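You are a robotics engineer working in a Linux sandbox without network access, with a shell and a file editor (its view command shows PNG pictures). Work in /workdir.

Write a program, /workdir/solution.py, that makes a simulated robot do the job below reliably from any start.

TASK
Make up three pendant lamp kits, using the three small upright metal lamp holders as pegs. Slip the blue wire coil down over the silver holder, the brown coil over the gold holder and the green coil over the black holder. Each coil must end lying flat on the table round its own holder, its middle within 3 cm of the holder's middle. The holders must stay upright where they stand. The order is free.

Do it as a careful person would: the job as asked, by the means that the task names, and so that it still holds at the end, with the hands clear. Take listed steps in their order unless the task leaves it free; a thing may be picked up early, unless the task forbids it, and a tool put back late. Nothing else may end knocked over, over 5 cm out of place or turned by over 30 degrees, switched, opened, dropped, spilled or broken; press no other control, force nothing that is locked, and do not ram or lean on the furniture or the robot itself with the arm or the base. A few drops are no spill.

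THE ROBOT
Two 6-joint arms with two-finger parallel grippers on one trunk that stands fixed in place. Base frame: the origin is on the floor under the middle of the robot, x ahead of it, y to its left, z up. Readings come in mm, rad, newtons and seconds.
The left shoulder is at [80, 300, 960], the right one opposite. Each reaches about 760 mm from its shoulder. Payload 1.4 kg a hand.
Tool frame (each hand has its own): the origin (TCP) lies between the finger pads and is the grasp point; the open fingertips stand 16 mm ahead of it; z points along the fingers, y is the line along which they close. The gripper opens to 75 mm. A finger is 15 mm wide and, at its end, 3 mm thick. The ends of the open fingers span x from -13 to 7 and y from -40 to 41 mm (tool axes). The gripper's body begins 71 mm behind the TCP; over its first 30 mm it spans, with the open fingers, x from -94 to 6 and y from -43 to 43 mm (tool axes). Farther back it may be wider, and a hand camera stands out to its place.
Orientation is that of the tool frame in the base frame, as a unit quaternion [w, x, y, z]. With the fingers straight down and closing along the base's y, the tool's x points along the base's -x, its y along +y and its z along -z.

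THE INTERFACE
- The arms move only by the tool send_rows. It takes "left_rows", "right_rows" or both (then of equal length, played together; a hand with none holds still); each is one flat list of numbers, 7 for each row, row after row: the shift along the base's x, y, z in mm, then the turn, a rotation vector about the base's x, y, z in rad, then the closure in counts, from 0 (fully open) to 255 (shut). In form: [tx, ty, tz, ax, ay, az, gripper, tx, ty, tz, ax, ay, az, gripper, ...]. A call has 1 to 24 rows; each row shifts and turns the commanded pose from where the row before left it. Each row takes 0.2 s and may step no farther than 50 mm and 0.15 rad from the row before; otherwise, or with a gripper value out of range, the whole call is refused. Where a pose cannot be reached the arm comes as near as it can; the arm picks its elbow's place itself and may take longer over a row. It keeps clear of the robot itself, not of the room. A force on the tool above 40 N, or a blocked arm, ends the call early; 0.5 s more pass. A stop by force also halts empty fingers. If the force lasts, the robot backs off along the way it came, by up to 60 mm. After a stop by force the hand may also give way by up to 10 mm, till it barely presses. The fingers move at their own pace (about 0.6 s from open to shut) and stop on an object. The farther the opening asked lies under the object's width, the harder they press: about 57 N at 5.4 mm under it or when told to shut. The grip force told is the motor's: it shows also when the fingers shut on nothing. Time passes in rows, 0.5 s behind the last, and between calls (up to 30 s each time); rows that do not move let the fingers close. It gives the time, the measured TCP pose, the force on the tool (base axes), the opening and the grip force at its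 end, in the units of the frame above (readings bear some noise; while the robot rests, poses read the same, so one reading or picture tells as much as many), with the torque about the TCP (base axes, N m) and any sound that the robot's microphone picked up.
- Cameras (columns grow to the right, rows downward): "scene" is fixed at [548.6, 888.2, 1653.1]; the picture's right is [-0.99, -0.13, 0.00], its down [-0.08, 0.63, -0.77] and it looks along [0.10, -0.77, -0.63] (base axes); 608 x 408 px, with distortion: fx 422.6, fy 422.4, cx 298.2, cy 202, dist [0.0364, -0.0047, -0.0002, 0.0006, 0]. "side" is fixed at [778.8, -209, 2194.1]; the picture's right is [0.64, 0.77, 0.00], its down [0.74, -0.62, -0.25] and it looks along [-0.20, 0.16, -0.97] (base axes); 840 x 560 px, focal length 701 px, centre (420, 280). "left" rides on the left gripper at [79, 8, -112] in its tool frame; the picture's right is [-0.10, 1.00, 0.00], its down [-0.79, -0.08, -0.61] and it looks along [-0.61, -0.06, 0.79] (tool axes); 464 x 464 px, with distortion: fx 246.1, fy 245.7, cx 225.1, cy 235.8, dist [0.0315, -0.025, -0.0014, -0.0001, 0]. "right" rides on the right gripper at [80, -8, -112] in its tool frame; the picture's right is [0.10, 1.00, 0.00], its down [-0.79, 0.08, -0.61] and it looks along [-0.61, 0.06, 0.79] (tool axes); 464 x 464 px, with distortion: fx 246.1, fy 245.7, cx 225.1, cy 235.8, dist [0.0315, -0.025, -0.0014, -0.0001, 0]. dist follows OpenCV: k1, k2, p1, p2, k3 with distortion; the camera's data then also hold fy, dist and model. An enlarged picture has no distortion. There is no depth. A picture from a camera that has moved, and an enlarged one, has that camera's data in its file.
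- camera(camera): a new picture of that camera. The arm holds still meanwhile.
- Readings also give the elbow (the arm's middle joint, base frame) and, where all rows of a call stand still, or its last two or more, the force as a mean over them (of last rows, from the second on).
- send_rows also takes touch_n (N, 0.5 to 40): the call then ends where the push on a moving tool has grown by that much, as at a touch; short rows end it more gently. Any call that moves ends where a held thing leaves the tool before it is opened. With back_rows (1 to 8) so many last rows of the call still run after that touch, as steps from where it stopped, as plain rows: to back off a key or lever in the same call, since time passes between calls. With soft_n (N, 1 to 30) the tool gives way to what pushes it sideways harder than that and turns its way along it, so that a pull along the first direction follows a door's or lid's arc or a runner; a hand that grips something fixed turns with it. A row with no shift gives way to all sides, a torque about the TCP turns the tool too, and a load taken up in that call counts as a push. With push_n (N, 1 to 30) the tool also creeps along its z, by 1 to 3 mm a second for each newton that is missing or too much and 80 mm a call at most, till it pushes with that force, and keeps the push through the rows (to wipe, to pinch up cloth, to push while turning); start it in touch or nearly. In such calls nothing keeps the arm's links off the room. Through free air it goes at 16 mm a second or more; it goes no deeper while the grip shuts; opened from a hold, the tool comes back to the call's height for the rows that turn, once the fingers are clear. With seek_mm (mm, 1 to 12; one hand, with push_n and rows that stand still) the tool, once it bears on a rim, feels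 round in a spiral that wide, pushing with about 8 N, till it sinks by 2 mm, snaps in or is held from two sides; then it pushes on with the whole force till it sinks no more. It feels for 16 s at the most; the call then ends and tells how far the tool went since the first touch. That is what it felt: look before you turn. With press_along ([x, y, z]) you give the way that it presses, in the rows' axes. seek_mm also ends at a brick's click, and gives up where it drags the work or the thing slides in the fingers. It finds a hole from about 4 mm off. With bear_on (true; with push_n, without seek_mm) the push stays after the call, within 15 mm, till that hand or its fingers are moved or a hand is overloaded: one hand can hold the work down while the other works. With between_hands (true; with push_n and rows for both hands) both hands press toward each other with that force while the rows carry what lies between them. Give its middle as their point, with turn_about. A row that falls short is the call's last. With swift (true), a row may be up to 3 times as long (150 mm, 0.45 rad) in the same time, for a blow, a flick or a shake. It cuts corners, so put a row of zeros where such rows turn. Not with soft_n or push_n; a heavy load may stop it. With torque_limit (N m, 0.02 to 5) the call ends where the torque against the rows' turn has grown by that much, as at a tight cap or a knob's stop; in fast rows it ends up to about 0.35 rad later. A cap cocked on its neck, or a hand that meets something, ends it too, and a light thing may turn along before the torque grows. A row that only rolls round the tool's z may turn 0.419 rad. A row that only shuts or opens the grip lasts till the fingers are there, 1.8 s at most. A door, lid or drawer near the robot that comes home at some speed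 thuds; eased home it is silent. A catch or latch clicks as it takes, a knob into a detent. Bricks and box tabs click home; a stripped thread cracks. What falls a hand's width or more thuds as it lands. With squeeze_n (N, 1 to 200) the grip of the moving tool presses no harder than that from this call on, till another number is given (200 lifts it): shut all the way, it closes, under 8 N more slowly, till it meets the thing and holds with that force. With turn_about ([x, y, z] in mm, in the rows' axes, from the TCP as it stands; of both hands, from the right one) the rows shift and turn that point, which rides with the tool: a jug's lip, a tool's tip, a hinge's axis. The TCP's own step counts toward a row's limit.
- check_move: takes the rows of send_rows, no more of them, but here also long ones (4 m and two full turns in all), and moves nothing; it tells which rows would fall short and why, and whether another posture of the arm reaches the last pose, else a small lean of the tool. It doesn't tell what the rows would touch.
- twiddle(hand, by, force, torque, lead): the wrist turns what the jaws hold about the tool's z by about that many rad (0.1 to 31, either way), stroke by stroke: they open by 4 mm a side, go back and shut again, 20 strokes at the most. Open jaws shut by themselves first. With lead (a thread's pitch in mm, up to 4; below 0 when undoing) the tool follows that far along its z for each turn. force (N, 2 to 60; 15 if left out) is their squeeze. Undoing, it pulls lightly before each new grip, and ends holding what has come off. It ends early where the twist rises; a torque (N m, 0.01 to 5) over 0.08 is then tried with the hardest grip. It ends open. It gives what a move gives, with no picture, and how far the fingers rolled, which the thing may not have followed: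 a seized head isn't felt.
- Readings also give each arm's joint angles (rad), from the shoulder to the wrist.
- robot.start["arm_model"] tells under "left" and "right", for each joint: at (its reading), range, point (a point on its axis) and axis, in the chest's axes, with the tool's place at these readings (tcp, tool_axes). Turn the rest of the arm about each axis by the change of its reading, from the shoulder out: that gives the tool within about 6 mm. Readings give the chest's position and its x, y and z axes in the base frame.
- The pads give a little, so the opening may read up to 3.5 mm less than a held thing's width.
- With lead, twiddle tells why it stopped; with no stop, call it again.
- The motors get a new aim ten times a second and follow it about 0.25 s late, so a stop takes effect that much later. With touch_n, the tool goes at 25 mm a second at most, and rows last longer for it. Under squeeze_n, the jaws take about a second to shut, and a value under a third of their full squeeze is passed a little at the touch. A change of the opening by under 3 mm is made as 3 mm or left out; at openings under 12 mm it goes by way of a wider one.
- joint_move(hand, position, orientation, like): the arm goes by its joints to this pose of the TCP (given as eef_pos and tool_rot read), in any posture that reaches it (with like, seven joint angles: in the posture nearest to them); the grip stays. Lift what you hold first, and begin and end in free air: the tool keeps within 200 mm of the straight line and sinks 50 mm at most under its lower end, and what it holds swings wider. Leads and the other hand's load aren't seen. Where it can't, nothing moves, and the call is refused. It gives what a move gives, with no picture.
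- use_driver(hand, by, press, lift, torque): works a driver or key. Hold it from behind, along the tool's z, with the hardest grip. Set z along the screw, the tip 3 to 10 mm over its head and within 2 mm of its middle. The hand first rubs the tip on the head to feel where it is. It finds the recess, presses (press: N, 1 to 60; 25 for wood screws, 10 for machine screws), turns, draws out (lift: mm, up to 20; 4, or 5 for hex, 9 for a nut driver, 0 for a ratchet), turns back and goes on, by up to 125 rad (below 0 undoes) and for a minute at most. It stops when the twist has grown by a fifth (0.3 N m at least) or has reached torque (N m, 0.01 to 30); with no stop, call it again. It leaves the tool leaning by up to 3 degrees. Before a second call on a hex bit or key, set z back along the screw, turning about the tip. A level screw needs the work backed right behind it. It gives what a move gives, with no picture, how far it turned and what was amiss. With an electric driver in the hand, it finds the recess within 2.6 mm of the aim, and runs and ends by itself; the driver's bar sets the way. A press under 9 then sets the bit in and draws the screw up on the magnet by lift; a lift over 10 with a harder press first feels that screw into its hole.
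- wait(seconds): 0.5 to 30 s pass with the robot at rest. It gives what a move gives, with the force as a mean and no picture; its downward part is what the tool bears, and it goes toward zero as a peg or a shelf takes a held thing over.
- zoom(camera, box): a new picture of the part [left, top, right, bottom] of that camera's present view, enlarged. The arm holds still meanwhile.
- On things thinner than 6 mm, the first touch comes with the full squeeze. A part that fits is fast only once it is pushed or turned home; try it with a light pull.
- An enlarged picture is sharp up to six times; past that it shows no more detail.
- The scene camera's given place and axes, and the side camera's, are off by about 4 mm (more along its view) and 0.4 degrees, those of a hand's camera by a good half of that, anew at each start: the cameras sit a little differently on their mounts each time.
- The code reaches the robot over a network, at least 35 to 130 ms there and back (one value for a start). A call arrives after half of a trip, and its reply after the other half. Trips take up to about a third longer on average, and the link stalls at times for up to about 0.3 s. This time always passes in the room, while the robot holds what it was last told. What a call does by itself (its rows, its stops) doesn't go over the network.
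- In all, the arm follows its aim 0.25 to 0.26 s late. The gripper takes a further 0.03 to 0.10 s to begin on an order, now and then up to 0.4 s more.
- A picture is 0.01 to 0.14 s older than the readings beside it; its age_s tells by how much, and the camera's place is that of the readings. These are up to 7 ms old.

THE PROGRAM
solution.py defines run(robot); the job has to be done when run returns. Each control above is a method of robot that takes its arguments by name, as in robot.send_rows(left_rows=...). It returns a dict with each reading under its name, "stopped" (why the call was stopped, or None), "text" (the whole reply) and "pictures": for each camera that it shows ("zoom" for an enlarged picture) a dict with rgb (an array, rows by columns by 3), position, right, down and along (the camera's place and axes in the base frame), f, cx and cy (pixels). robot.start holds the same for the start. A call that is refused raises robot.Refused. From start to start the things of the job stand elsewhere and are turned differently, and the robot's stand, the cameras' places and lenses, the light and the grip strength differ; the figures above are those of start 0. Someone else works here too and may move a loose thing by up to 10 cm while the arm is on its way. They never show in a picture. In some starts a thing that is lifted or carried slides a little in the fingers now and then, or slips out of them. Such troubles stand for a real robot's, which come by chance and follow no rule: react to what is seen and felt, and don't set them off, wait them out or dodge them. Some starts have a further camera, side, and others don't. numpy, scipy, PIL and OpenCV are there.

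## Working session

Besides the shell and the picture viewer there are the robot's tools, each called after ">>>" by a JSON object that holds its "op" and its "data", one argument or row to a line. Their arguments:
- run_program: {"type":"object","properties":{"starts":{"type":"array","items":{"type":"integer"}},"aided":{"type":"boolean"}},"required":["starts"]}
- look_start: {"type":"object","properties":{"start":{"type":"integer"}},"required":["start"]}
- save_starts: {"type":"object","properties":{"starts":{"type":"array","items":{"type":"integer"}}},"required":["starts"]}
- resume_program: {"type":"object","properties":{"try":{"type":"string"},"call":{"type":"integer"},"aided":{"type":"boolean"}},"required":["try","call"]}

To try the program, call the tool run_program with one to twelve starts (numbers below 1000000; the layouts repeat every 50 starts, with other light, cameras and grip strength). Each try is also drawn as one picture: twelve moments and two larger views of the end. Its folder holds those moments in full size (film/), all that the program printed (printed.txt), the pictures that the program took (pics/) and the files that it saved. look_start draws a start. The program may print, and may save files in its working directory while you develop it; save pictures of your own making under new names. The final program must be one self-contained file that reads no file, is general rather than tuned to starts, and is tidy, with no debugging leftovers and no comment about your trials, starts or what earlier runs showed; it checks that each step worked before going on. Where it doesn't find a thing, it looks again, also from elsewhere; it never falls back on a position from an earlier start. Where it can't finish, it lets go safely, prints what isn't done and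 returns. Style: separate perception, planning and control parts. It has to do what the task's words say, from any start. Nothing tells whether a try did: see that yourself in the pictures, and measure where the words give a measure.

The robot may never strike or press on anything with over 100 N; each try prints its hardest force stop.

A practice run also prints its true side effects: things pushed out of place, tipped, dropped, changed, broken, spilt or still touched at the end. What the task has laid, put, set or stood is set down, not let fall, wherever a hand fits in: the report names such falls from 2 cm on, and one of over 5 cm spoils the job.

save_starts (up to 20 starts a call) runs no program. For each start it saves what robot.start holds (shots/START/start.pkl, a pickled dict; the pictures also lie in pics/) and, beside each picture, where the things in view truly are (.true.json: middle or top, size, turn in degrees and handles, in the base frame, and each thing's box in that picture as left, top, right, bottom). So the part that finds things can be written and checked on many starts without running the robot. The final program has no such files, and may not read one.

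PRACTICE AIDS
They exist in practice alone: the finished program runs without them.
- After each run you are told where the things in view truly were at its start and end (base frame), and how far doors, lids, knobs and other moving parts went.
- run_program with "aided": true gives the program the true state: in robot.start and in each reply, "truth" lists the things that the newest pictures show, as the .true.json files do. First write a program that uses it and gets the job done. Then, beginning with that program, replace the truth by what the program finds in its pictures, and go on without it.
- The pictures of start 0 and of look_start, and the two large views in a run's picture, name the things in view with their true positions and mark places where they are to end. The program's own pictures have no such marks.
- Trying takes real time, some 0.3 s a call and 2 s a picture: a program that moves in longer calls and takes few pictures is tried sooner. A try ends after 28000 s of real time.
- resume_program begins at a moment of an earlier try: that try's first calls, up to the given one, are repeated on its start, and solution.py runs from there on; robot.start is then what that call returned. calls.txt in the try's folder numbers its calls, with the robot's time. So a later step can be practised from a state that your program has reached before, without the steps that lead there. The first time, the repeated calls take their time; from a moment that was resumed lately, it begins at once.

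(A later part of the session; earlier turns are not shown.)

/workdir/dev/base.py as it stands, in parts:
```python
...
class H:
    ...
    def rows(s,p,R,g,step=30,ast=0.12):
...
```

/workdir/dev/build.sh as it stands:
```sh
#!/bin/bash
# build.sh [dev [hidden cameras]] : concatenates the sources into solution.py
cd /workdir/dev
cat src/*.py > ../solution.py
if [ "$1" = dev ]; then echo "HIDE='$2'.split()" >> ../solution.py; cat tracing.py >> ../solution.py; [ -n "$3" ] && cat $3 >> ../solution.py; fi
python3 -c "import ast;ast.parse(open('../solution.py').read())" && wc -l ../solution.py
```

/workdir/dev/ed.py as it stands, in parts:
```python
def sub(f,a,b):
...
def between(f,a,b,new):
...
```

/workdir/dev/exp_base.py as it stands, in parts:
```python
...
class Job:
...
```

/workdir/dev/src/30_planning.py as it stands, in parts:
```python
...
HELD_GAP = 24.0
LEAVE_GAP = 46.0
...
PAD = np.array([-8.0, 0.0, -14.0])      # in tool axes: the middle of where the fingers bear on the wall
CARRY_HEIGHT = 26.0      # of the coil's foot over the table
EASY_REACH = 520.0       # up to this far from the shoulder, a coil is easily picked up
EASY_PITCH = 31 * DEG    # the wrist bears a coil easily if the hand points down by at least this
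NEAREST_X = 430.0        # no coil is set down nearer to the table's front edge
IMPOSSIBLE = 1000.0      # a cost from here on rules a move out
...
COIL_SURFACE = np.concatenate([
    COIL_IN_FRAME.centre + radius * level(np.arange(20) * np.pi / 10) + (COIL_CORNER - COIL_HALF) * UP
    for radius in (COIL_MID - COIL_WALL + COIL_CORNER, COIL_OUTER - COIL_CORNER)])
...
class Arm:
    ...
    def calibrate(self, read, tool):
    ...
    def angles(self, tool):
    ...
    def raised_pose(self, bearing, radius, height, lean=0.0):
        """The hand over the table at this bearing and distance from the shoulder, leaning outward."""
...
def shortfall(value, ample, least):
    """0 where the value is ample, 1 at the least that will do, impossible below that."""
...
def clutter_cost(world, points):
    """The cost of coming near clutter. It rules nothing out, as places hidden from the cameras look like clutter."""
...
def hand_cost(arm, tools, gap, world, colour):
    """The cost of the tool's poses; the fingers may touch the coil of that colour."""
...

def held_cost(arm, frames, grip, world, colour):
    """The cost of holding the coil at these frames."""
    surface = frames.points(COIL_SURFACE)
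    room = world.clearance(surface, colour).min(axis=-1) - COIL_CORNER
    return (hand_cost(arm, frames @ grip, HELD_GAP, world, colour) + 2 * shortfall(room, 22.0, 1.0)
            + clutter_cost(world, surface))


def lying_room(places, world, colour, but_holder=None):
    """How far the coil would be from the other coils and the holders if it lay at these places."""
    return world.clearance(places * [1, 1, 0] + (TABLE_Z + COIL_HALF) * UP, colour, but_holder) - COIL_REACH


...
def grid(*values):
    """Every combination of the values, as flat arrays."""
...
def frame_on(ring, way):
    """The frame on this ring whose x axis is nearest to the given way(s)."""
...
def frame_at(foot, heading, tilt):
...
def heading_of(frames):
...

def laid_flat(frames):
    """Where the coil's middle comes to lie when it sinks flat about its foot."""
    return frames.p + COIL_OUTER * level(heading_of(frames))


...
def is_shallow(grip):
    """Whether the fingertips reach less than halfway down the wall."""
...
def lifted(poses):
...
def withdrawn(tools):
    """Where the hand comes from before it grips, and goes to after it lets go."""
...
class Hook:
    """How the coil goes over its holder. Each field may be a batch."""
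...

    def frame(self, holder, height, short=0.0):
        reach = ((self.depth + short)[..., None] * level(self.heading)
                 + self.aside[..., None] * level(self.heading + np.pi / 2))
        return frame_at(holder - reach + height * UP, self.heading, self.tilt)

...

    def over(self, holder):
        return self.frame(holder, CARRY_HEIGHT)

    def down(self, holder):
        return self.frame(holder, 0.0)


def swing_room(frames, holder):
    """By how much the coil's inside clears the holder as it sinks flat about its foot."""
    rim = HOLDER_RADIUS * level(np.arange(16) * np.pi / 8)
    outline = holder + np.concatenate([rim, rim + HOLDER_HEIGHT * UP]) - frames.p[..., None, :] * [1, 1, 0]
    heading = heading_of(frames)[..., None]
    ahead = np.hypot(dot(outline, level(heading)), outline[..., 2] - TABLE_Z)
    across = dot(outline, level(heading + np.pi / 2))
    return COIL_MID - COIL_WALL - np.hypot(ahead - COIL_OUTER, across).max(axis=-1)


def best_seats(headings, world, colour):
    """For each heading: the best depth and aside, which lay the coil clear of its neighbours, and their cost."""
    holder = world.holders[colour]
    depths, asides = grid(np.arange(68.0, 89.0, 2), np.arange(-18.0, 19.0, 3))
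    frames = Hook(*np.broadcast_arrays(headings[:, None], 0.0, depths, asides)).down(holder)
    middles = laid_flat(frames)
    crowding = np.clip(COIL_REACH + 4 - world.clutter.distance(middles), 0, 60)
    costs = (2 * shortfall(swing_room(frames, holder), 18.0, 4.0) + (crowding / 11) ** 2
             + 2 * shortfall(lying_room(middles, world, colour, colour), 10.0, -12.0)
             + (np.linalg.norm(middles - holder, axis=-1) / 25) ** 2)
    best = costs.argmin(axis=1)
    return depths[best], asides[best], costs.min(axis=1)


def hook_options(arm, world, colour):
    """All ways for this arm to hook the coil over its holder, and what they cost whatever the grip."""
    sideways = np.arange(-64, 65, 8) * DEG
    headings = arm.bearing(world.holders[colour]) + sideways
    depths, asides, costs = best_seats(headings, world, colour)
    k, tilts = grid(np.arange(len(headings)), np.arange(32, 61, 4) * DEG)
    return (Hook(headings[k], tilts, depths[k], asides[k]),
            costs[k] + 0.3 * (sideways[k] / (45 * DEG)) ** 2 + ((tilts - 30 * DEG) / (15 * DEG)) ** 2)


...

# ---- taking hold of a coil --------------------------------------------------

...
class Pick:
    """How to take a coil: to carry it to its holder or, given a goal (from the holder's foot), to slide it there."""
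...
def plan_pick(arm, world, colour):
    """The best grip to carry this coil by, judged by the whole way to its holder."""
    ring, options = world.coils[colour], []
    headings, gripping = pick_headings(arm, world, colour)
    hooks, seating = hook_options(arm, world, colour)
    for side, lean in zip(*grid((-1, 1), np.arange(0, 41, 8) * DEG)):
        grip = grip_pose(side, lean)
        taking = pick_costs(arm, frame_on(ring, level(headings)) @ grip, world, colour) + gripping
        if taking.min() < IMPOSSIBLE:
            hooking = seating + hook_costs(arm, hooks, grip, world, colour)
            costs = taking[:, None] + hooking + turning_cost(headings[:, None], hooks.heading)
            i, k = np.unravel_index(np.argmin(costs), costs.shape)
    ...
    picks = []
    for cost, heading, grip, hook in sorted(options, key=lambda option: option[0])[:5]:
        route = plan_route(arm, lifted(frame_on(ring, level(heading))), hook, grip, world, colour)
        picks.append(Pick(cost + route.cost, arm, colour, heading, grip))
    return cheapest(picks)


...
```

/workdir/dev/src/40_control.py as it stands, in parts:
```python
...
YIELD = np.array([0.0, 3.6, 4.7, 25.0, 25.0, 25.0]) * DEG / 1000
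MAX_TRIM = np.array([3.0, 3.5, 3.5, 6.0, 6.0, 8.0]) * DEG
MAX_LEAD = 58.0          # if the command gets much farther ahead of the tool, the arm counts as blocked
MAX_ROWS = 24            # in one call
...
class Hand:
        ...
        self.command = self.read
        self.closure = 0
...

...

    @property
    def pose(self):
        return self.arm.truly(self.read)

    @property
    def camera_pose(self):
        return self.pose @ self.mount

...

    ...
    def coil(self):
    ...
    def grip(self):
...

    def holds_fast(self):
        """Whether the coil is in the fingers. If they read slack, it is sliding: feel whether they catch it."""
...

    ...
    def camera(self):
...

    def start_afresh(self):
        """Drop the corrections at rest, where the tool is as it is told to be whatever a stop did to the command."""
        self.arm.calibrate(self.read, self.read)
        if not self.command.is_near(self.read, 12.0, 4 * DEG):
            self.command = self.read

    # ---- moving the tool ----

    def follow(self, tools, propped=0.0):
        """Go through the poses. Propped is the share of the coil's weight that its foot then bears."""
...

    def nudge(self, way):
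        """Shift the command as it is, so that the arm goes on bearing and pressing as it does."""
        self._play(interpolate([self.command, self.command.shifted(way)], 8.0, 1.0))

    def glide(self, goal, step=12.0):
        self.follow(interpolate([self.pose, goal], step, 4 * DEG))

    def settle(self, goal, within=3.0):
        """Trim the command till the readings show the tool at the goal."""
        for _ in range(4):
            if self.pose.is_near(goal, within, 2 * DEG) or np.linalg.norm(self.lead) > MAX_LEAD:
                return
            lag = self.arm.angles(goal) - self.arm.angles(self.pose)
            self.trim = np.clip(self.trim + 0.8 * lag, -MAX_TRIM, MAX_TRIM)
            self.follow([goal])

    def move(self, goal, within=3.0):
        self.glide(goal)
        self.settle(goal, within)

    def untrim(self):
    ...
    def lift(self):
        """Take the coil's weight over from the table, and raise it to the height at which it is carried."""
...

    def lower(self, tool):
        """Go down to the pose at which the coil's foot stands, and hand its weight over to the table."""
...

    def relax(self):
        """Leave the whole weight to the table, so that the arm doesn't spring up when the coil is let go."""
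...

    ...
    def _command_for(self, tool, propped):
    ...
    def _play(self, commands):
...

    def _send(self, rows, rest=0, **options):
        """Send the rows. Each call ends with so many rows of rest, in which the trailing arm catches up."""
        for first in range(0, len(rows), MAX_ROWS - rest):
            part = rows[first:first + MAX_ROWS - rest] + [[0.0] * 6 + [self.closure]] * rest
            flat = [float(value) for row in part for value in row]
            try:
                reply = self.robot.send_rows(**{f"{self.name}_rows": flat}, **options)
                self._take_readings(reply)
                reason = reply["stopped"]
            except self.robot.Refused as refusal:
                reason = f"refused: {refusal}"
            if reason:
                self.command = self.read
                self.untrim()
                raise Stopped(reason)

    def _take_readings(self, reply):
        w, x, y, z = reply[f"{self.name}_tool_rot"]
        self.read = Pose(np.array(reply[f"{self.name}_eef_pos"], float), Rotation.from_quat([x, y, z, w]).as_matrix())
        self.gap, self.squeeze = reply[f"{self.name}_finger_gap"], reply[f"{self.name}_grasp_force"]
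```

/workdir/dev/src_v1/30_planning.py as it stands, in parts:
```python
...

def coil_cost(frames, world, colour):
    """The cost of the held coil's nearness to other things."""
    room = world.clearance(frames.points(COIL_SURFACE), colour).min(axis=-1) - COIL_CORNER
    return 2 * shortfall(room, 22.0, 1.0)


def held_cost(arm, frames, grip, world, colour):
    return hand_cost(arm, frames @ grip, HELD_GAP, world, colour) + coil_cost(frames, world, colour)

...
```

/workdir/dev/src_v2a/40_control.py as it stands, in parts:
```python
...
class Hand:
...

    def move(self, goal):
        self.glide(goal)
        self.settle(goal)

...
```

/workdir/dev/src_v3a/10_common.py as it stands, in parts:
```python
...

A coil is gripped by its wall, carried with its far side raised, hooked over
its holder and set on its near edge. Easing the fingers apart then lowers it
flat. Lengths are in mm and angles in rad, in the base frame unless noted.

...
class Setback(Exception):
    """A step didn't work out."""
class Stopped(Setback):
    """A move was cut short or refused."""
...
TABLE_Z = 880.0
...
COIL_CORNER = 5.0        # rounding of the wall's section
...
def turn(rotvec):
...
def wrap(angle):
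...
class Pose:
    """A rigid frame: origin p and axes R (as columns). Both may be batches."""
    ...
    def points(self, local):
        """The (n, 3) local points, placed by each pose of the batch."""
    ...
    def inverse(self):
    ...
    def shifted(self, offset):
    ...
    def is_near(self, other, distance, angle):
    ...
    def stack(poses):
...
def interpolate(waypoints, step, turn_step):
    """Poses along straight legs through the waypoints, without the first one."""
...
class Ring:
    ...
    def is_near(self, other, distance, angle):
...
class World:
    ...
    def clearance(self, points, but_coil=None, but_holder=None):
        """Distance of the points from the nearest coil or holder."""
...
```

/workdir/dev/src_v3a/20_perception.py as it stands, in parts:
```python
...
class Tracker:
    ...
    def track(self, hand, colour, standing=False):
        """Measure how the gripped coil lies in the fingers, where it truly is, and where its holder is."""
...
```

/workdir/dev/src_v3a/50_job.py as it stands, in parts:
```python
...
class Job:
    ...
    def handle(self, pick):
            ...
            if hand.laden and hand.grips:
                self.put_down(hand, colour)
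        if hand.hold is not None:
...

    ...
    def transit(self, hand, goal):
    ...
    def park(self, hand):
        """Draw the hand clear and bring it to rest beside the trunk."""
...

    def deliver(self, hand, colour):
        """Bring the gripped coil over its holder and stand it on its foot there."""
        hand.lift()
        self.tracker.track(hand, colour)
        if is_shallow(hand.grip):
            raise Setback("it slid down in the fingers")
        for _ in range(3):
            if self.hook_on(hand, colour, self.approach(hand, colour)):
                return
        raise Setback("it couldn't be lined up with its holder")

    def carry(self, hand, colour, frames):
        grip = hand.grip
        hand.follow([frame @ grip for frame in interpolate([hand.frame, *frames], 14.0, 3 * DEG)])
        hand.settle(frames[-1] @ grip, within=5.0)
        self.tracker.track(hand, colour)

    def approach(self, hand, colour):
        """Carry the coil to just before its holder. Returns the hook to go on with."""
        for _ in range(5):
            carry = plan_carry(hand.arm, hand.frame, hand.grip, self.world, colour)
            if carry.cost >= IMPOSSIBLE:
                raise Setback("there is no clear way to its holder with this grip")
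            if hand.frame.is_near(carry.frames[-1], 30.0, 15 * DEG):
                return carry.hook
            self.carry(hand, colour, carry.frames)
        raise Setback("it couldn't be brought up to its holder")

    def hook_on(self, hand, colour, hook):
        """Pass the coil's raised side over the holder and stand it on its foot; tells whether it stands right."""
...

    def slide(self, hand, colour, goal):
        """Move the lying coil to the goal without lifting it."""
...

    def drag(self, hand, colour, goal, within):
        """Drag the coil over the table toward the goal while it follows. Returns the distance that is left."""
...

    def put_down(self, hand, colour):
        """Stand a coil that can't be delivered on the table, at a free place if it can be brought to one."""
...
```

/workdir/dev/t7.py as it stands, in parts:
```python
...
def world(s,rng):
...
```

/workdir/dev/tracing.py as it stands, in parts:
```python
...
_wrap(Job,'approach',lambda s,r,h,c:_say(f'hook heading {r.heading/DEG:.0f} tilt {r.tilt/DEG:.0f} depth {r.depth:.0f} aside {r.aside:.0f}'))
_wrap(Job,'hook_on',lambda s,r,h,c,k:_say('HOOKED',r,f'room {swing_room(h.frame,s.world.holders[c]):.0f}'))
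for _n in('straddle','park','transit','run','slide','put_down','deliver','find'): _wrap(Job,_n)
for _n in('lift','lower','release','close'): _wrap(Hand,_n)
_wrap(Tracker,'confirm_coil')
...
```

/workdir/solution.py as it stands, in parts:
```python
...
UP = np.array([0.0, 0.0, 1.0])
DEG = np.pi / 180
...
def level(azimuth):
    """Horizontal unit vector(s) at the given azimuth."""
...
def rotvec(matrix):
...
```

```bash
cd /workdir/dev; awk -F'[][ ]+' '$2>=347 && $2<=371' ../runs/036_start608/trace.txt | grep -v "holder [0-9]" | cut -c1-190 | head -40; python3 calls.py 036_start608 354 371 | cut -c1-200; cat t7.py | head -40; cat t45.py
```

```text
[347 722.2]       fit [249, 239] sup 1.00 mis 29 [-2.2  1.9  1.5] 0.0
[347 722.2] measure scene blue ['coil', 'holder'] ring [716.2 245.8 894.5] tilt 0 h 0 err [-0.8  4.8 -0.5] dt 0 holder [712.6 247.7] RELERR [-0.5 -0.9] tie 150 hat 584 off 4 SEATED
[347 722.2] measure scene brown ['coil', 'holder'] ring [719.6 -81.  894.5] tilt 0 h 0 err [-1.4  5.  -0.5] dt 0 holder [800.3 -23.3] RELERR [-22.8  -9.7] tie 144 hat 264 off 99 
[347 722.2] measure scene green ['coil', 'holder'] ring [ 713.5 -241.   894.5] tilt 0 h 0 err [-1.5  5.  -0.5] dt 0 holder [ 707.9 -241.3] RELERR [0.7 0.3] tie 70 hat 120 off 6 SEATED
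[347 722.2] PICK brown right cost 4.9 heading -13 side -1 lean 36 cant 30 goal [-244.   -81.7   14.5]
[350 748.0]     transit 13 off [ 0.9 -1.9 12.2] lag [-0.4  2.1 -7.2  6.2  0.6  0.6] trim [0. 0. 0. 0. 0. 0.]
[351 748.0]       fit [213] sup 0.96 mis 13 [-12.2 -10.8  20.8] 4.5
[353 748.0]       fit [209, 246] sup 1.00 mis 26 [ 4.6 -9.4  0.4] 0.0
[353 748.0] sight ring [720.  -81.3 894.5] tilt 0 h 0 err [-1.   4.7 -0.5] dt 0 holder [800.3 -23.3] RELERR [0.7 1.1] tie 146 shift [14.2  0.7 -3. ] skew [-1.7  4.1  0. ]
[354 757.4]     straddle 2 off [ 3.1 -1.2 -4.3] lag [-0.5  4.  -7.6  6.5  1.   0.2] trim [0. 0. 0. 0. 0. 0.]
[355 758.8]     straddle 1 off [ 7.1  3.4 23.6] lag [-0.1 -0.3 -3.1  0.3  0.5  0.3] trim [ 0.4 -3.2  3.5 -5.2 -0.8 -0.1]
[356 760.1]     straddle 1 off [ 7.6  3.3 23.6] lag [-0.  -0.3 -3.   0.2  0.1  0.3] trim [ 0.4 -3.   3.5 -5.5 -1.1 -0.4]
[357 761.5]     straddle 1 off [ 7.7  3.4 23.3] lag [ 0.  -0.3 -2.9  0.1 -0.   0.2] trim [ 0.4 -2.8  3.5 -5.6 -1.2 -0.6]
[358 762.9]     straddle 1 off [ 8.9  4.2 24.3] lag [ 0.  -0.2 -3.  -0.3  0.1  0.3] trim [ 0.4 -2.6  3.5 -5.7 -1.2 -0.8]
[359 765.6]     straddle 8 off [ 8.9  3.1 35.7] lag [-0.  -2.  -1.7 -0.7 -0.  -0.4] trim [ 0.4 -2.6  3.5 -5.7 -1.2 -0.8]
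[360 767.0]     straddle 1 off [ 6.6  2.8 12. ] lag [ 0.   0.1 -1.6 -0.3  0.  -0.3] trim [ 0.4 -1.   3.5 -5.1 -1.2 -0.5]
[361 768.4]     straddle 1 off [ 6.6  2.6 12. ] lag [ 0.1  0.  -1.6 -0.4 -0.3 -0.1] trim [ 0.4 -1.   3.5 -4.9 -1.2 -0.2]
[362 769.7]     straddle 1 off [ 5.8  2.4 11.2] lag [ 0.   0.  -1.5 -0.2 -0.1  0.2] trim [ 0.3 -1.   3.5 -4.5 -1.  -0.1]
[363 771.1]     straddle 1 off [ 4.3  2.4 10.5] lag [ 0.1  0.1 -1.8  0.5 -0.   0.2] trim [ 0.3 -1.   3.5 -4.3 -0.9 -0.3]
[364 771.1]       fit [250] sup 0.79 mis 12 [-1.4 -4.8  2.5] 0.8
[365 773.0]     straddle 1 off [1.7 1.8 5. ] lag [ 0.1  0.4 -1.6  1.  -0.2  0.1] trim [-0.1 -1.3  3.5 -3.3 -0.5 -0.6]
[366 774.4]     straddle 1 off [3.7 0.1 8.6] lag [-0.2  0.4 -2.2  1.3  0.3 -0.1] trim [-0.2 -1.6  3.5 -4.1 -0.3 -0.7]
[367 775.7]     straddle 1 off [ 8.4  2.1 15.2] lag [-0.2  0.3 -2.8  0.3  0.2 -0. ] trim [-0.1 -1.9  3.5 -5.2 -0.6 -0.6]
[368 777.1]     straddle 1 off [ 7.8  2.9 15.2] lag [-0.   0.2 -2.5  0.2  0.1 -0.2] trim [ 0.1 -2.1  3.5 -5.5 -0.8 -0.6]
[369 778.6]     straddle 2 off [ 8.4  2.9 18.6] lag [-0.1 -0.  -2.8  0.4  0.2 -0.1] trim [ 0.1 -2.1  3.5 -5.5 -0.8 -0.6]
[370 782.6] take SETBACK the fingers missed its wall
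354 straddle 5 d [-0.  5. 15.] g 58.0 pos [634. -78. 982.] cmd-read [-4.  1.  5.] slack 43 F [9. 2. 2.] gap 57.8 
355 straddle 4 d [ 3.  3. 23.] g 58.0 pos [ 637.  -74. 1011.] cmd-read [-4. -0. -1.] slack 50 F [7. 0. 2.] gap 57.8 
356 straddle 4 d [ 1. -0. -1.] g 58.0 pos [ 637.  -74. 1011.] cmd-read [-3. -0. -2.] slack 50 F [4. 1. 1.] gap 57.8 
357 straddle 4 d [ 1. -0. -2.] g 58.0 pos [ 637.  -74. 1011.] cmd-read [-2. -0. -4.] slack 50 F [ 1. -0. -0.] gap 57.8 
358 straddle 4 d [ 0. -0. -2.] g 58.0 pos [ 638.  -74. 1012.] cmd-read [-3. -1. -7.] slack 50 F [4. 0. 1.] gap 57.8 
359 straddle 11 d [ 22.  20. -59.] g 58.0 pos [660. -56. 963.] cmd-read [ -2.   0. -17.] slack 48 F [-5. -3.  1.] gap 57.8 
360 straddle 4 d [ -2.  -1. -20.] g 58.0 pos [658. -56. 939.] cmd-read [ -3.  -0. -12.] slack 48 F [-5. -1. -1.] gap 57.8 
361 straddle 4 d [-1. -0. -0.] g 58.0 pos [658. -56. 939.] cmd-read [ -4.  -0. -13.] slack 48 F [-3. -2. -1.] gap 57.8 
362 straddle 4 d [-1. -0. -1.] g 58.0 pos [657. -56. 938.] cmd-read [ -4.  -1. -13.] slack 48 F [-4. -1. -1.] gap 57.8 
363 straddle 4 d [-0. -0. -0.] g 58.0 pos [656. -56. 937.] cmd-read [ -3.  -1. -12.] slack 48 F [-7. -3. -0.] gap 57.8 
365 straddle 4 d [-2. -9.  3.] g 58.0 pos [652. -61. 935.] cmd-read [-2. -5. -7.] slack 46 F [-2.  0. -1.] gap 57.8 
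366 straddle 4 d [3. 0. 5.] g 58.0 pos [654. -63. 938.] cmd-read [-1. -3. -5.] slack 46 F [-4. -1. -2.] gap 57.8 
367 straddle 4 d [3. 2. 6.] g 58.0 pos [659. -61. 945.] cmd-read [-3. -3. -6.] slack 46 F [4. 2. 1.] gap 57.8 
368 straddle 4 d [0. 1. 4.] g 58.0 pos [658. -60. 945.] cmd-read [-1. -2. -2.] slack 46 F [-1. -0. -1.] gap 57.8 
369 straddle 5 d [ -0.  -0. -10.] g 58.0 pos [658. -60. 939.] cmd-read [-2. -2. -5.] slack 49 F [4. 2. 1.] gap 57.8 
370 close 6 d [0. 0. 0.] g 255.0 pos [657. -56. 941.] cmd-read [-1. -6. -7.] slack 49 F [ 5.  3. -0.] gap 0.0 
371 release 3 d [0. 0. 0.] g 58.0 pos [657. -58. 940.] cmd-read [-1. -5. -7.] slack 49 F [-5. -2. -1.] gap 58.3 
from lib import *
import json,glob,sys
lay=pickle.load(open('layouts.pkl','rb'))
st=pickle.load(open('../shots/0/start.pkl','rb'))
arms=[Arm(st,n) for n in('left','right')]
def world(s,rng):
    L=lay[s]; C=Clutter(); g=table_grid(C.AREA,C.STEP,880.)
    T=[o for f in glob.glob(f'../shots/{s}/**/*.true.json',recursive=True) for o in json.load(open(f))['things']]
    c=np.array([o for o in T if 'table' in o['name']][0]['top'][:2])+[160,-420]
    solid=(((g[...,:2]-c)/[112.5,143])**2).sum(-1)<1; C.map=C._distance_from(solid)-C._distance_from(~solid)
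    w=World(C); w.coils={c:Ring.lying(p) for c,p in L['coils'].items()}; w.holders={c:np.array([*p,880.]) for c,p in L['holders'].items()}
    w.ties={c:rng.uniform(0,np.pi) for c in KITS}
    return w
def desc(p):
    z=p.grip.R[:,2]; return f'{p.colour[:2]} {p.arm.name[0]} c{p.cost:.1f} s{np.sign(p.grip.R[0,1]):.0f} l{abs(np.arcsin(z[1]))/DEG:.0f} k{np.arctan2(z[0],-z[2])/DEG:.0f} h{p.heading/DEG:.0f}'
if __name__=='__main__':
  rng=np.random.default_rng(0)
  for s in lay:
    w=world(s,rng); out=[]; t=time.time()
    while True:
        p=cheapest(plan_move(arms,w,c) for c in KITS if not w.is_seated(c))
        if p is None or len(out)>4: break
        c=plan_carry(p.arm,lifted(frame_on(w.coils[p.colour],level(p.heading))),p.grip,w,p.colour); h=w.holders[p.colour]
        sl=p.arm.chain.solve(c.hook.over(h)@p.grip)[1]
        out.append(f'{desc(p)}>{c.hook.heading/DEG:.0f} a{c.hook.tilt/DEG:.0f} d{c.hook.depth:.0f},{c.hook.aside:.0f} sl{sl:.0f} z{c.frames[0].p[2]-880:.0f}'.replace(' k0','').replace(' z30','')+(f' hat{w.clutter.distance(laid_flat(c.hook.down(h))):.0f}' if w.clutter.distance(h)<95 else '')+' |')
        w.coils[p.colour]=Ring.lying(laid_flat(c.hook.down(h)))
    print(s,*out,'' if len(out)==3 else 'FAIL',f'{time.time()-t:.0f}s')
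from t7 import *
from multiprocessing import Pool
def one(a):
    s,seed,kind=a; rng=np.random.default_rng(seed); w=world(s,rng)
    for _ in range(200):
        c=rng.choice(list(KITS)); d=rng.uniform(60,100)*level(rng.uniform(0,2*np.pi))
        if kind=='coil':
            p=w.coils[c].centre+d
            if lying_room(p,w,c)>0 and w.clutter.distance(p)>COIL_REACH and p[0]>380: w.coils[c]=Ring.lying(p); break
        else:
            p=w.holders[c]+d
            if min(ground_distance(p,r.centre) for r in w.coils.values())>110 and w.clutter.distance(p)>25 and p[0]<900 and min(ground_distance(p,h) for k,h in w.holders.items() if k!=c)>50: w.holders[c]=p; break
    out=[]
    while len(out)<8:
        p=cheapest(plan_move(arms,w,k) for k in KITS if not w.is_seated(k))
        if p is None: break
        out.append(desc(p)+(' SLIDE' if p.goal is not None else ''))
        if p.goal is not None: w.coils[p.colour]=Ring.lying(w.holders[p.colour]+p.goal); continue
        cc=plan_carry(p.arm,lifted(frame_on(w.coils[p.colour],level(p.heading))),p.grip,w,p.colour)
        w.coils[p.colour]=Ring.lying(laid_flat(cc.hook.down(w.holders[p.colour])))
    ok=all(w.is_seated(k) for k in KITS)
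    return s,seed,c,d[:2].round(),ok,out,{k:(w.coils[k].centre[:2].round(),w.holders[k][:2].round(),round(float(w.clutter.distance(w.holders[k])))) for k in KITS if not w.is_seated(k)}
if __name__=='__main__':
    kind=sys.argv[1]
    with Pool(2) as P: R=P.map(one,[(s,1000*s+k,kind) for s in lay for k in range(int(sys.argv[2]))])
    print(sum(r[4] for r in R),len(R))
    for r in R:
        if not r[4] or len(r[5])>3: print(*r)
```

```bash
cd /workdir/dev; cp -r src src_v3b; cat > e2.py <<'E'

def run(robot):
    np.set_printoptions(precision=1,suppress=True,linewidth=200)
    job=Job(robot); h=job.hands['right']; job.park(h)
    def show(t): print(t,h.read.p-h.command.p,rotvec(h.read.R@h.command.R.T)/DEG)
    def wiggle(t):
        for d in (UP,-UP,level(0.),-level(0.)):
            h.nudge(30*d); h.nudge(-30*d); show(t)
    def jm(P):
        x,y,z,w=Rotation.from_matrix(P.R).as_quat()
        r=robot.camera(camera='right'); 
        r=robot.joint_move(hand='right',position=[float(v) for v in P.p],orientation=[float(v) for v in (w,x,y,z)],like=[float(v) for v in r['right_joint angles']])
        print(r['text'][:200].replace('\n',' | '),r['stopped']); h._take_readings(r); h.command=P; show('jm')
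    far=h.arm.raised_pose(0.,520.,200.,40*DEG)
    job.transit(h,far); show('far'); wiggle('rows')
    P=h.command; h.nudge(np.array([-20.,10,-30])); jm(P); wiggle('after jm')
    jm(P); jm(P); wiggle('after jm2')
    job.park(h); wiggle('rest'); jm(h.command); wiggle('rest jm')
E
./build.sh; cat e2.py >> ../solution.py
```

```text
1724 ../solution.py
```

>>> {"op": "run_program", "data": {
  "starts": [608]
}}

```text
start 608: the program crashed; ended at 26 s after 13 calls; force stops 0; side effects: none; picture: runs/039_start608/film.png
truly, at the start (base frame, mm): wire coil middle [540.0, 209.0, 895.0], turned 177.0 degrees; store table top [680.0, -50.0, 880.0], turned -90.0 degrees; wire coil middle [543.0, -26.0, 895.0], turned 0.0 degrees; wire coil middle [474.0, -243.0, 895.0], turned 53.0 degrees; lamp holder middle [710.0, -246.0, 911.0], turned -180.0 degrees; lamp holder middle [713.0, 242.0, 911.0], turned -180.0 degrees
truly, at the end (base frame, mm): wire coil middle [540.0, 209.0, 895.0], turned 177.0 degrees; store table top [680.0, -50.0, 880.0], turned -90.0 degrees; wire coil middle [543.0, -26.0, 895.0], turned 0.0 degrees; wire coil middle [474.0, -243.0, 895.0], turned 53.0 degrees; lamp holder middle [710.0, -246.0, 911.0], turned -180.0 degrees; hard hat middle [840.0, -470.0, 950.0], turned -180.0 degrees; lamp holder middle [779.0, -38.0, 911.0], turned -180.0 degrees; lamp holder middle [713.0, 242.0, 911.0], turned -180.0 degrees
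far [-1.9 -2.   3. ] [ 0.4 -0.4 -0.4]
rows [ -0.7  -2.  -13. ] [ 0.4  0.4 -0.4]
rows [-1.1 -1.6 -6.7] [ 0.3 -0.9 -0.2]
rows [ -4.4  -1.6 -12. ] [ 0.3  0.4 -0.2]
rows [-5.5 -1.6 -6.2] [ 0.3 -0.9 -0.2]
Traceback (most recent call last):
  File "solution.py", line 1740, in run
    P=h.command; h.nudge(np.array([-20.,10,-30])); jm(P); wiggle('after jm')
                                                   ~~^^^
  File "solution.py", line 1736, in jm
    r=robot.joint_move(hand='right',position=[float(v) for v in P.p],orientation=[float(v) for v in (w,x,y,z)],like=[float(v) for v in r['right_joint angles']])
                                                                                                                                       ~^^^^^^^^^^^^^^^^^^^^^^
KeyError: 'right_joint angles'
```

```bash
cd /workdir/dev; sed -i "s/r=robot.camera(camera='right'); /r=robot.wait(seconds=0.5)/" e2.py; ./build.sh; cat e2.py >> ../solution.py
```

```text
1724 ../solution.py
```

>>> {"op": "run_program", "data": {
  "starts": [608],
  "aided": true
}}

```text
start 608: the program ran to its end; ended at 101 s after 54 calls; force stops 0; side effects: none; picture: runs/040_start608/film.png
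truly, at the start (base frame, mm): wire coil middle [540.0, 209.0, 895.0], turned 177.0 degrees; store table top [680.0, -50.0, 880.0], turned -90.0 degrees; wire coil middle [543.0, -26.0, 895.0], turned 0.0 degrees; wire coil middle [474.0, -243.0, 895.0], turned 53.0 degrees; lamp holder middle [710.0, -246.0, 911.0], turned -180.0 degrees; lamp holder middle [713.0, 242.0, 911.0], turned -180.0 degrees
truly, at the end (base frame, mm): wire coil middle [540.0, 209.0, 895.0], turned 177.0 degrees; store table top [680.0, -50.0, 880.0], turned -90.0 degrees; wire coil middle [543.0, -26.0, 895.0], turned 0.0 degrees; wire coil middle [474.0, -243.0, 895.0], turned 53.0 degrees; lamp holder middle [713.0, 242.0, 911.0], turned -180.0 degrees; top tool cabinet drawer middle [-100.0, -641.0, 872.0], slid to 0.0 (shut 0.0, open 375.0)
truly, parts that move: top tool cabinet drawer slides from 0 (shut) to 375 (open) mm: 0 at the start, 0 to 0 on the way, 0 at the end
far [-2.4 -1.9  2.3] [ 0.3 -0.2 -0.4]
rows [ -1.5  -1.2 -15.8] [ 0.3  1.  -0.2]
rows [-2.2 -0.7 -7.1] [ 0.3 -0.6 -0.2]
rows [ -4.   -0.8 -20. ] [ 0.2  1.5 -0.2]
rows [-6.3 -0.8 -6.9] [ 0.3 -0.7 -0.1]
time: 28.3 | left_eef_pos: [306.7, 298.7, 885.6] | left_tool_rot: [0.002, 0.003, 1.0, -0.003] | left_wrist_force: [0.0, -0.7, -0.5] | left_ft_torque: [0.01, 0.0, 0.01] | left_finger_gap: 75.1 | left_grasp_force:  None
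jm [-0.7  1.8 -0.6] [ 0.1 -0.1 -0.2]
after jm [  1.5   1.4 -17.9] [-0.   0.8 -0.3]
after jm [-0.9  1.3 -8.3] [-0.  -0.6 -0.3]
after jm [ -2.5   1.  -19. ] [ 0.1  1.  -0.2]
after jm [-3.7  0.9 -9.3] [-0.  -0.7 -0.3]
time: 44.7 | left_eef_pos: [306.7, 298.7, 885.6] | left_tool_rot: [0.002, 0.003, 1.0, -0.003] | left_wrist_force: [0.7, 0.5, -0.8] | left_ft_torque: [0.01, 0.02, -0.01] | left_finger_gap: 75.1 | left_grasp_force: None
jm [-0.1  0.4  4.6] [-0.  -0.9 -0.3]
time: 46.6 | left_eef_pos: [306.7, 298.7, 885.6] | left_tool_rot: [0.002, 0.003, 1.0, -0.003] | left_wrist_force: [-0.3, 0.5, -0.8] | left_ft_torque: [-0.06, -0.05, -0.03] | left_finger_gap: 75.1 | left_grasp_for None
jm [-0.1  0.4  4.8] [ 0.1 -0.9 -0.2]
after jm2 [ -0.8   0.7 -15.1] [-0.   0.7 -0.3]
after jm2 [-2.1  0.8 -8.7] [-0.  -0.6 -0.3]
after jm2 [ -1.    0.4 -15.8] [-0.   0.6 -0.3]
after jm2 [-2.   0.5 -8.3] [-0.  -0.7 -0.3]
rest [ -0.6  -1.1 -11.3] [-0.3  0.2  0.4]
rest [ -1.7  -0.2 -14.6] [-0.1  0.5  0.3]
rest [  0.9  -1.4 -11.9] [-0.4 -0.  -0.1]
rest [ -4.2  -0.2 -11.6] [-0.2  0.2  0. ]
time: 86.0 | left_eef_pos: [306.7, 298.7, 885.5] | left_tool_rot: [0.002, 0.003, 1.0, -0.003] | left_wrist_force: [0.0, -0.9, -0.4] | left_ft_torque: [-0.07, 0.0, -0.02] | left_finger_gap: 75.1 | left_grasp_force None
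jm [-1.2 -1.  -1. ] [-0.4 -0.1 -0.1]
rest jm [-0.6 -1.2 -6.8] [-0.1  0.4  0. ]
rest jm [-1.2 -1.  -9.8] [-0.1  0.5 -0.1]
rest jm [ 2.9 -1.4 -7. ] [-0.3  0.1 -0.1]
rest jm [-3.6 -0.5 -7.4] [-0.2  0.3  0. ]
```

```bash
cd /workdir/dev; cat ed.py; cat > p4.py <<'E'
from ed import *
sub('c','''A coil is gripped by its wall, carried with its far side raised, hooked over
its holder and set on its near edge. Easing the fingers apart then lowers it
flat.''','''A coil is gripped by its wall and stood on its near edge just before its holder.
It is pushed on till its raised side has passed over the holder, and sinks flat
as the fingers ease apart.''')
sub('p','''CARRY_HEIGHT = 26.0      # of the coil's foot over the table
''','''CARRY_HEIGHT = 26.0      # of the coil's foot over the table
RUN_UP = 45.0            # how far the standing coil is pushed to come over its holder
PASSING_TILT = 40 * DEG  # at which its raised side passes well over the holder
''')
between('p','def held_cost(','def lying_room(','''def coil_cost(frames, world, colour):
    """The cost of the coil's being at these frames."""
    surface = frames.points(COIL_SURFACE)
    room = world.clearance(surface, colour).min(axis=-1) - COIL_CORNER
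    return 2 * shortfall(room, 22.0, 1.0) + clutter_cost(world, surface)


''')
between('p','    def frame(self, holder, height','def swing_room(','''    def over(self, holder):
        reach = self.depth[..., None] * level(self.heading) + self.aside[..., None] * level(self.heading + np.pi / 2)
        return frame_at(holder - reach, self.heading, self.tilt)

    def before(self, holder):
        return self.over(holder).shifted(-RUN_UP * level(self.heading))


''')
sub('p','depths, asides)).down(holder)','depths, asides)).over(holder)')
between('p','    k, tilts = grid(np.arange(len(headings))','# ---- taking hold','''    k, tilts = grid(np.arange(len(headings)), PASSING_TILT + np.arange(0, 21, 4) * DEG)
    hooks = Hook(headings[k], tilts, depths[k], asides[k])
    return hooks, (costs[k] + coil_cost(hooks.before(world.holders[colour]), world, colour)
                   + 0.3 * (sideways[k] / (45 * DEG)) ** 2 + ((tilts - 30 * DEG) / (15 * DEG)) ** 2)


def hook_costs(arm, hooks, grip, world, colour):
    before, over = hooks.before(world.holders[colour]) @ grip, hooks.over(world.holders[colour]) @ grip
    stages = [(lifted(before), HELD_GAP), (before, HELD_GAP), (over, LEAVE_GAP), (withdrawn(over), LEAVE_GAP)]
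    return np.max([hand_cost(arm, tools, gap, world, colour) for tools, gap in stages], axis=0)


@dataclass(frozen=True)
class Route:
    cost: float
    frames: list             # waypoints; at the last one the coil stands on the table


def plan_route(arm, start, goal, grip, world, colour):
    """The lowest clear way for the held coil from one frame to another."""
    heading, tilt, routes = heading_of(start), tilt_of(start), []
    for height, back, first_tilt in zip(*grid((CARRY_HEIGHT + 4, 55.0, 90.0), (0.0, RUN_UP), (tilt, tilt_of(goal)))):
        foot = np.array([*start.p[:2], TABLE_Z + height]) - back * level(heading)
        frames = [frame_at(foot, heading, first_tilt), goal.shifted(height * UP), goal]
        path = Pose.stack(interpolate([start, *frames], 20.0, 10 * DEG)[1:])
        costs = coil_cost(path, world, colour) + hand_cost(arm, path @ grip, HELD_GAP, world, colour)
        routes.append(Route(costs.max() + (height - CARRY_HEIGHT) / 50 + back / 150 + abs(first_tilt - tilt) / 4, frames))
    return min(routes, key=lambda route: route.cost)


def turning_cost(a, b):
    return 0.4 * (wrap(a - b) / (60 * DEG)) ** 2


def plan_hook(arm, start, grip, world, colour):
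    """The best hook for the coil that is held at this frame, and the route to where it stands before its holder."""
    hooks, costs = hook_options(arm, world, colour)
    costs = costs + hook_costs(arm, hooks, grip, world, colour) + turning_cost(hooks.heading, heading_of(start))
    plans = []
    for k in np.argsort(costs)[:5]:
        route = plan_route(arm, start, hooks[k].before(world.holders[colour]), grip, world, colour)
        plans.append((hooks[k], replace(route, cost=route.cost + costs[k])))
    return min(plans, key=lambda plan: plan[1].cost)


''')
sub('p','''def laid_flat(frames):''','''def tilt_of(frames):
    return np.arcsin(frames.R[..., 2, 0])


def laid_flat(frames):''')
sub('p','''        route = plan_route(arm, lifted(frame_on(ring, level(heading))), hook, grip, world, colour)
        picks.append(Pick(cost + route.cost, arm, colour, heading, grip))''','''        start, goal = lifted(frame_on(ring, level(heading))), hook.before(world.holders[colour])
        picks.append(Pick(cost + plan_route(arm, start, goal, grip, world, colour).cost, arm, colour, heading, grip))''')

# control
sub('h','MAX_TRIM = np.array([3.0, 3.5, 3.5, 6.0, 6.0, 8.0]) * DEG','MAX_TRIM = np.array([3.0, 3.5, 6.0, 7.0, 6.0, 8.0]) * DEG')
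between('h','    def start_afresh(','    # ---- moving the tool','''    def start_afresh(self):
        """Drop the corrections, and name the pose outright: after a stop the command is only roughly known."""
        x, y, z, w = Rotation.from_matrix(self.command.R).as_quat().tolist()
        self._call(self.robot.joint_move, hand=self.name, position=self.command.p.tolist(), orientation=[w, x, y, z],
                   like=self.joints)
        self.arm.calibrate(self.read, self.read)

''')
between('h','    def nudge(','    def glide(','''    def nudge(self, way):
        """Shift the command as it is, so that the arm goes on bearing and pressing as it does."""
        self._play(interpolate([self.command, self.command.shifted(way)], 8.0, 1.0))

    def rock(self, angle):
        """Tilt the standing coil further up about its foot, in the same manner."""
        foot = self.grip.inverse()
        raised = self.command @ foot @ Pose(np.zeros(3), turn([0.0, -angle, 0.0])) @ self.grip
        self._play(interpolate([self.command, raised], 8.0, 2 * DEG))

''')
sub('h','''    def glide(self, goal, step=12.0):
        self.follow(interpolate([self.pose, goal], step, 4 * DEG))''','''    def glide(self, goal):
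        self.follow(interpolate([self.pose, goal], 12.0, 4 * DEG))''')
sub('h','''            lag = self.arm.angles(goal) - self.arm.angles(self.pose)
            self.trim = np.clip(self.trim + 0.8 * lag, -MAX_TRIM, MAX_TRIM)
''','''            trim = self.trim + 0.8 * (self.arm.angles(goal) - self.arm.angles(self.pose))
            self.trim = trim / max(1.0, np.max(np.abs(trim) / MAX_TRIM))
''')
sub('h','''    def move(self, goal, within=3.0):
        self.glide(goal)
        self.settle(goal, within)''','''    def move(self, goal):
        self.glide(goal)
        self.settle(goal, within=3.0)''')
sub('h','def settle(self, goal, within=3.0):','def settle(self, goal, within):')
between('h','    def lower(self','    def relax(','''    def carry(self, frames):
        """Take the coil through the frames, and at the last one hand its weight over to the table.

        It doesn't pause over that place, as the wrist can't hold a steeply tilted coil still.
        """
        *aloft, over, standing = [self.frame, *frames]
        way = interpolate([*aloft, over], 14.0, 3 * DEG) + interpolate([over, standing.shifted(-4 * UP)], 6.0, 3 * DEG)
        self.follow([frame @ self.grip for frame in way + way[-1:] * 4], [0.0] * len(way) + [0.2, 0.4, 0.6, 0.8])

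''')
between('h','    def _send(self','    def _take_readings(','''    def _send(self, rows, rest=0, **options):
        """Send the rows. Each call ends with so many rows of rest, in which the trailing arm catches up."""
        count = MAX_ROWS - rest
        for end in reversed(range(len(rows), 0, -count)):
            part = rows[max(end - count, 0):end] + [[0.0] * 6 + [self.closure]] * rest
            self._call(self.robot.send_rows, **{f"{self.name}_rows": np.ravel(part).astype(float).tolist()}, **options)

    def _call(self, control, **arguments):
        try:
            reply = control(**arguments)
            self._take_readings(reply)
            reason = reply["stopped"]
        except self.robot.Refused as refusal:
            reason = f"refused: {refusal}"
        if reason:
            self.untrim()
            self.command = self._command_for(self.pose, 0.6 * self.stands) if self.grips else self.read
            raise Stopped(reason)

''')
sub('h','''        self.gap, self.squeeze = reply[f"{self.name}_finger_gap"], reply[f"{self.name}_grasp_force"]''','''        self.gap, self.squeeze = reply[f"{self.name}_finger_gap"], reply[f"{self.name}_grasp_force"]
        self.joints = [float(angle) for angle in reply[f"{self.name}_joint angles"]]''')
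sub('h','''    def holds_fast(self):''','''    @property
    def stands(self):
        """Whether the readings put the gripped coil about on the table."""
        return self.hold is not None and self.coil.height < 14.0

    def holds_fast(self):''')

# job
sub('j','''                self.put_down(hand, colour)''','''                self.put_back(hand, colour, frame_on(self.world.coils[colour], level(pick.heading)))''')
between('j','    def deliver(','    def slide(','''    def deliver(self, hand, colour):
        """Bring the gripped coil over its holder, standing on its foot."""
        hand.lift()
        self.tracker.track(hand, colour)
        if is_shallow(hand.grip):
            raise Setback("it slid down in the fingers")
        for _ in range(3):
            hook, route = plan_hook(hand.arm, hand.frame, hand.grip, self.world, colour)
            if route.cost >= IMPOSSIBLE:
                raise Setback("there is no clear way to its holder with this grip")
            hand.carry(route.frames)
            self.tracker.track(hand, colour, standing=hand.stands)
            if self.hook_on(hand, colour, hook):
                return
        raise Setback("it couldn't be lined up with its holder")

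    def hook_on(self, hand, colour, hook):
        """Push the standing coil on, so that its raised side passes over the holder; tells whether it stands right."""
        holders, goal = self.world.holders, laid_flat(hook.over(np.zeros(3)))
        if not hand.stands or not hand.frame.is_near(hook.before(holders[colour]), 30.0, 20 * DEG):
            return False
        for _ in range(3):
            if hand.coil.tilt > PASSING_TILT - 2 * DEG:
                return self.drag(hand, colour, goal, 5.5) < 12.0 and swing_room(hand.frame, holders[colour]) > 3.0
            hand.rock(PASSING_TILT + DEG - hand.coil.tilt)
            self.tracker.track(hand, colour, standing=True)
        return False

''')
between('j','    def put_down(','def run(robot)','''    def put_back(self, hand, colour, frame):
        """Return a coil that can't be delivered to where it was picked up."""
        for _ in range(4):
            with suppress(Stopped):
                if hand.grips:
                    hand.carry(plan_route(hand.arm, hand.frame, frame, hand.grip, self.world, colour).frames)
                return


''')
E
python3 p4.py; sed -i "s/_wrap(Job,'approach',.*//; s/'put_down'/'put_back'/; s/'lift','lower',/'lift','carry','rock',/; s/_say('HOOKED',r,f'room/_say('HOOKED',r,f'heading {k.heading\/DEG:.0f} tilt {k.tilt\/DEG:.0f} depth {k.depth:.0f} aside {k.aside:.0f} room/" tracing.py; ./build.sh dev
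sed -i 's/c=plan_carry(p.arm/hk,c=plan_hook(p.arm/; s/c\.hook\.down/hk.over/g; s/c\.hook/hk/g' t7.py; sed -i 's/cc=plan_carry(/hk,cc=plan_hook(/; s/cc\.hook\.down/hk.over/' t45.py; python3 t7.py
```

```text
def sub(f,a,b):
    f='/workdir/dev/src/'+{'c':'10_common.py','p':'20_perception.py','l':'30_planning.py','h':'40_control.py','j':'50_job.py'}[f]
    s=open(f).read(); assert s.count(a)==1,(f,s.count(a),a); open(f,'w').write(s.replace(a,b))
def between(f,a,b,new):
    f='/workdir/dev/src/'+{'c':'10_common.py','p':'20_perception.py','l':'30_planning.py','h':'40_control.py','j':'50_job.py'}[f]
    s=open(f).read(); assert s.count(a)==1,(f,s.count(a),a); i=s.index(a); j=s.index(b,i+1) if b else len(s); open(f,'w').write(s[:i]+new+s[j:])
1816 ../solution.pyTraceback (most recent call last):
  File "/workdir/dev/p4.py", line 7, in <module>
    sub('p','''CARRY_HEIGHT = 26.0      # of the coil's foot over the table
    ~~~^^^^^^^^^^^^^^^^^^^^^^^^^^^^^^^^^^^^^^^^^^^^^^^^^^^^^^^^^^^^^^^^^^^^
    ''','''CARRY_HEIGHT = 26.0      # of the coil's foot over the table
    ^^^^^^^^^^^^^^^^^^^^^^^^^^^^^^^^^^^^^^^^^^^^^^^^^^^^^^^^^^^^^^^^^^^
    RUN_UP = 45.0            # how far the standing coil is pushed to come over its holder
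    ^^^^^^^^^^^^^^^^^^^^^^^^^^^^^^^^^^^^^^^^^^^^^^^^^^^^^^^^^^^^^^^^^^^^^^^^^^^^^^^^^^^^^^
    PASSING_TILT = 40 * DEG  # at which its raised side passes well over the holder
    ^^^^^^^^^^^^^^^^^^^^^^^^^^^^^^^^^^^^^^^^^^^^^^^^^^^^^^^^^^^^^^^^^^^^^^^^^^^^^^^
    ''')
    ^^^^
  File "/workdir/dev/ed.py", line 3, in sub
    s=open(f).read(); assert s.count(a)==1,(f,s.count(a),a); open(f,'w').write(s.replace(a,b))
                             ^^^^^^^^^^^^^
AssertionError: ('/workdir/dev/src/20_perception.py', 0, "CARRY_HEIGHT = 26.0      # of the coil's foot over the table\n")
Traceback (most recent call last):
  File "/workdir/dev/t7.py", line 23, in <module>
    hk,c=plan_hook(p.arm,lifted(frame_on(w.coils[p.colour],level(p.heading))),p.grip,w,p.colour); h=w.holders[p.colour]
         ^^^^^^^^^
NameError: name 'plan_hook' is not defined. Did you mean: 'plan_pick'?
```

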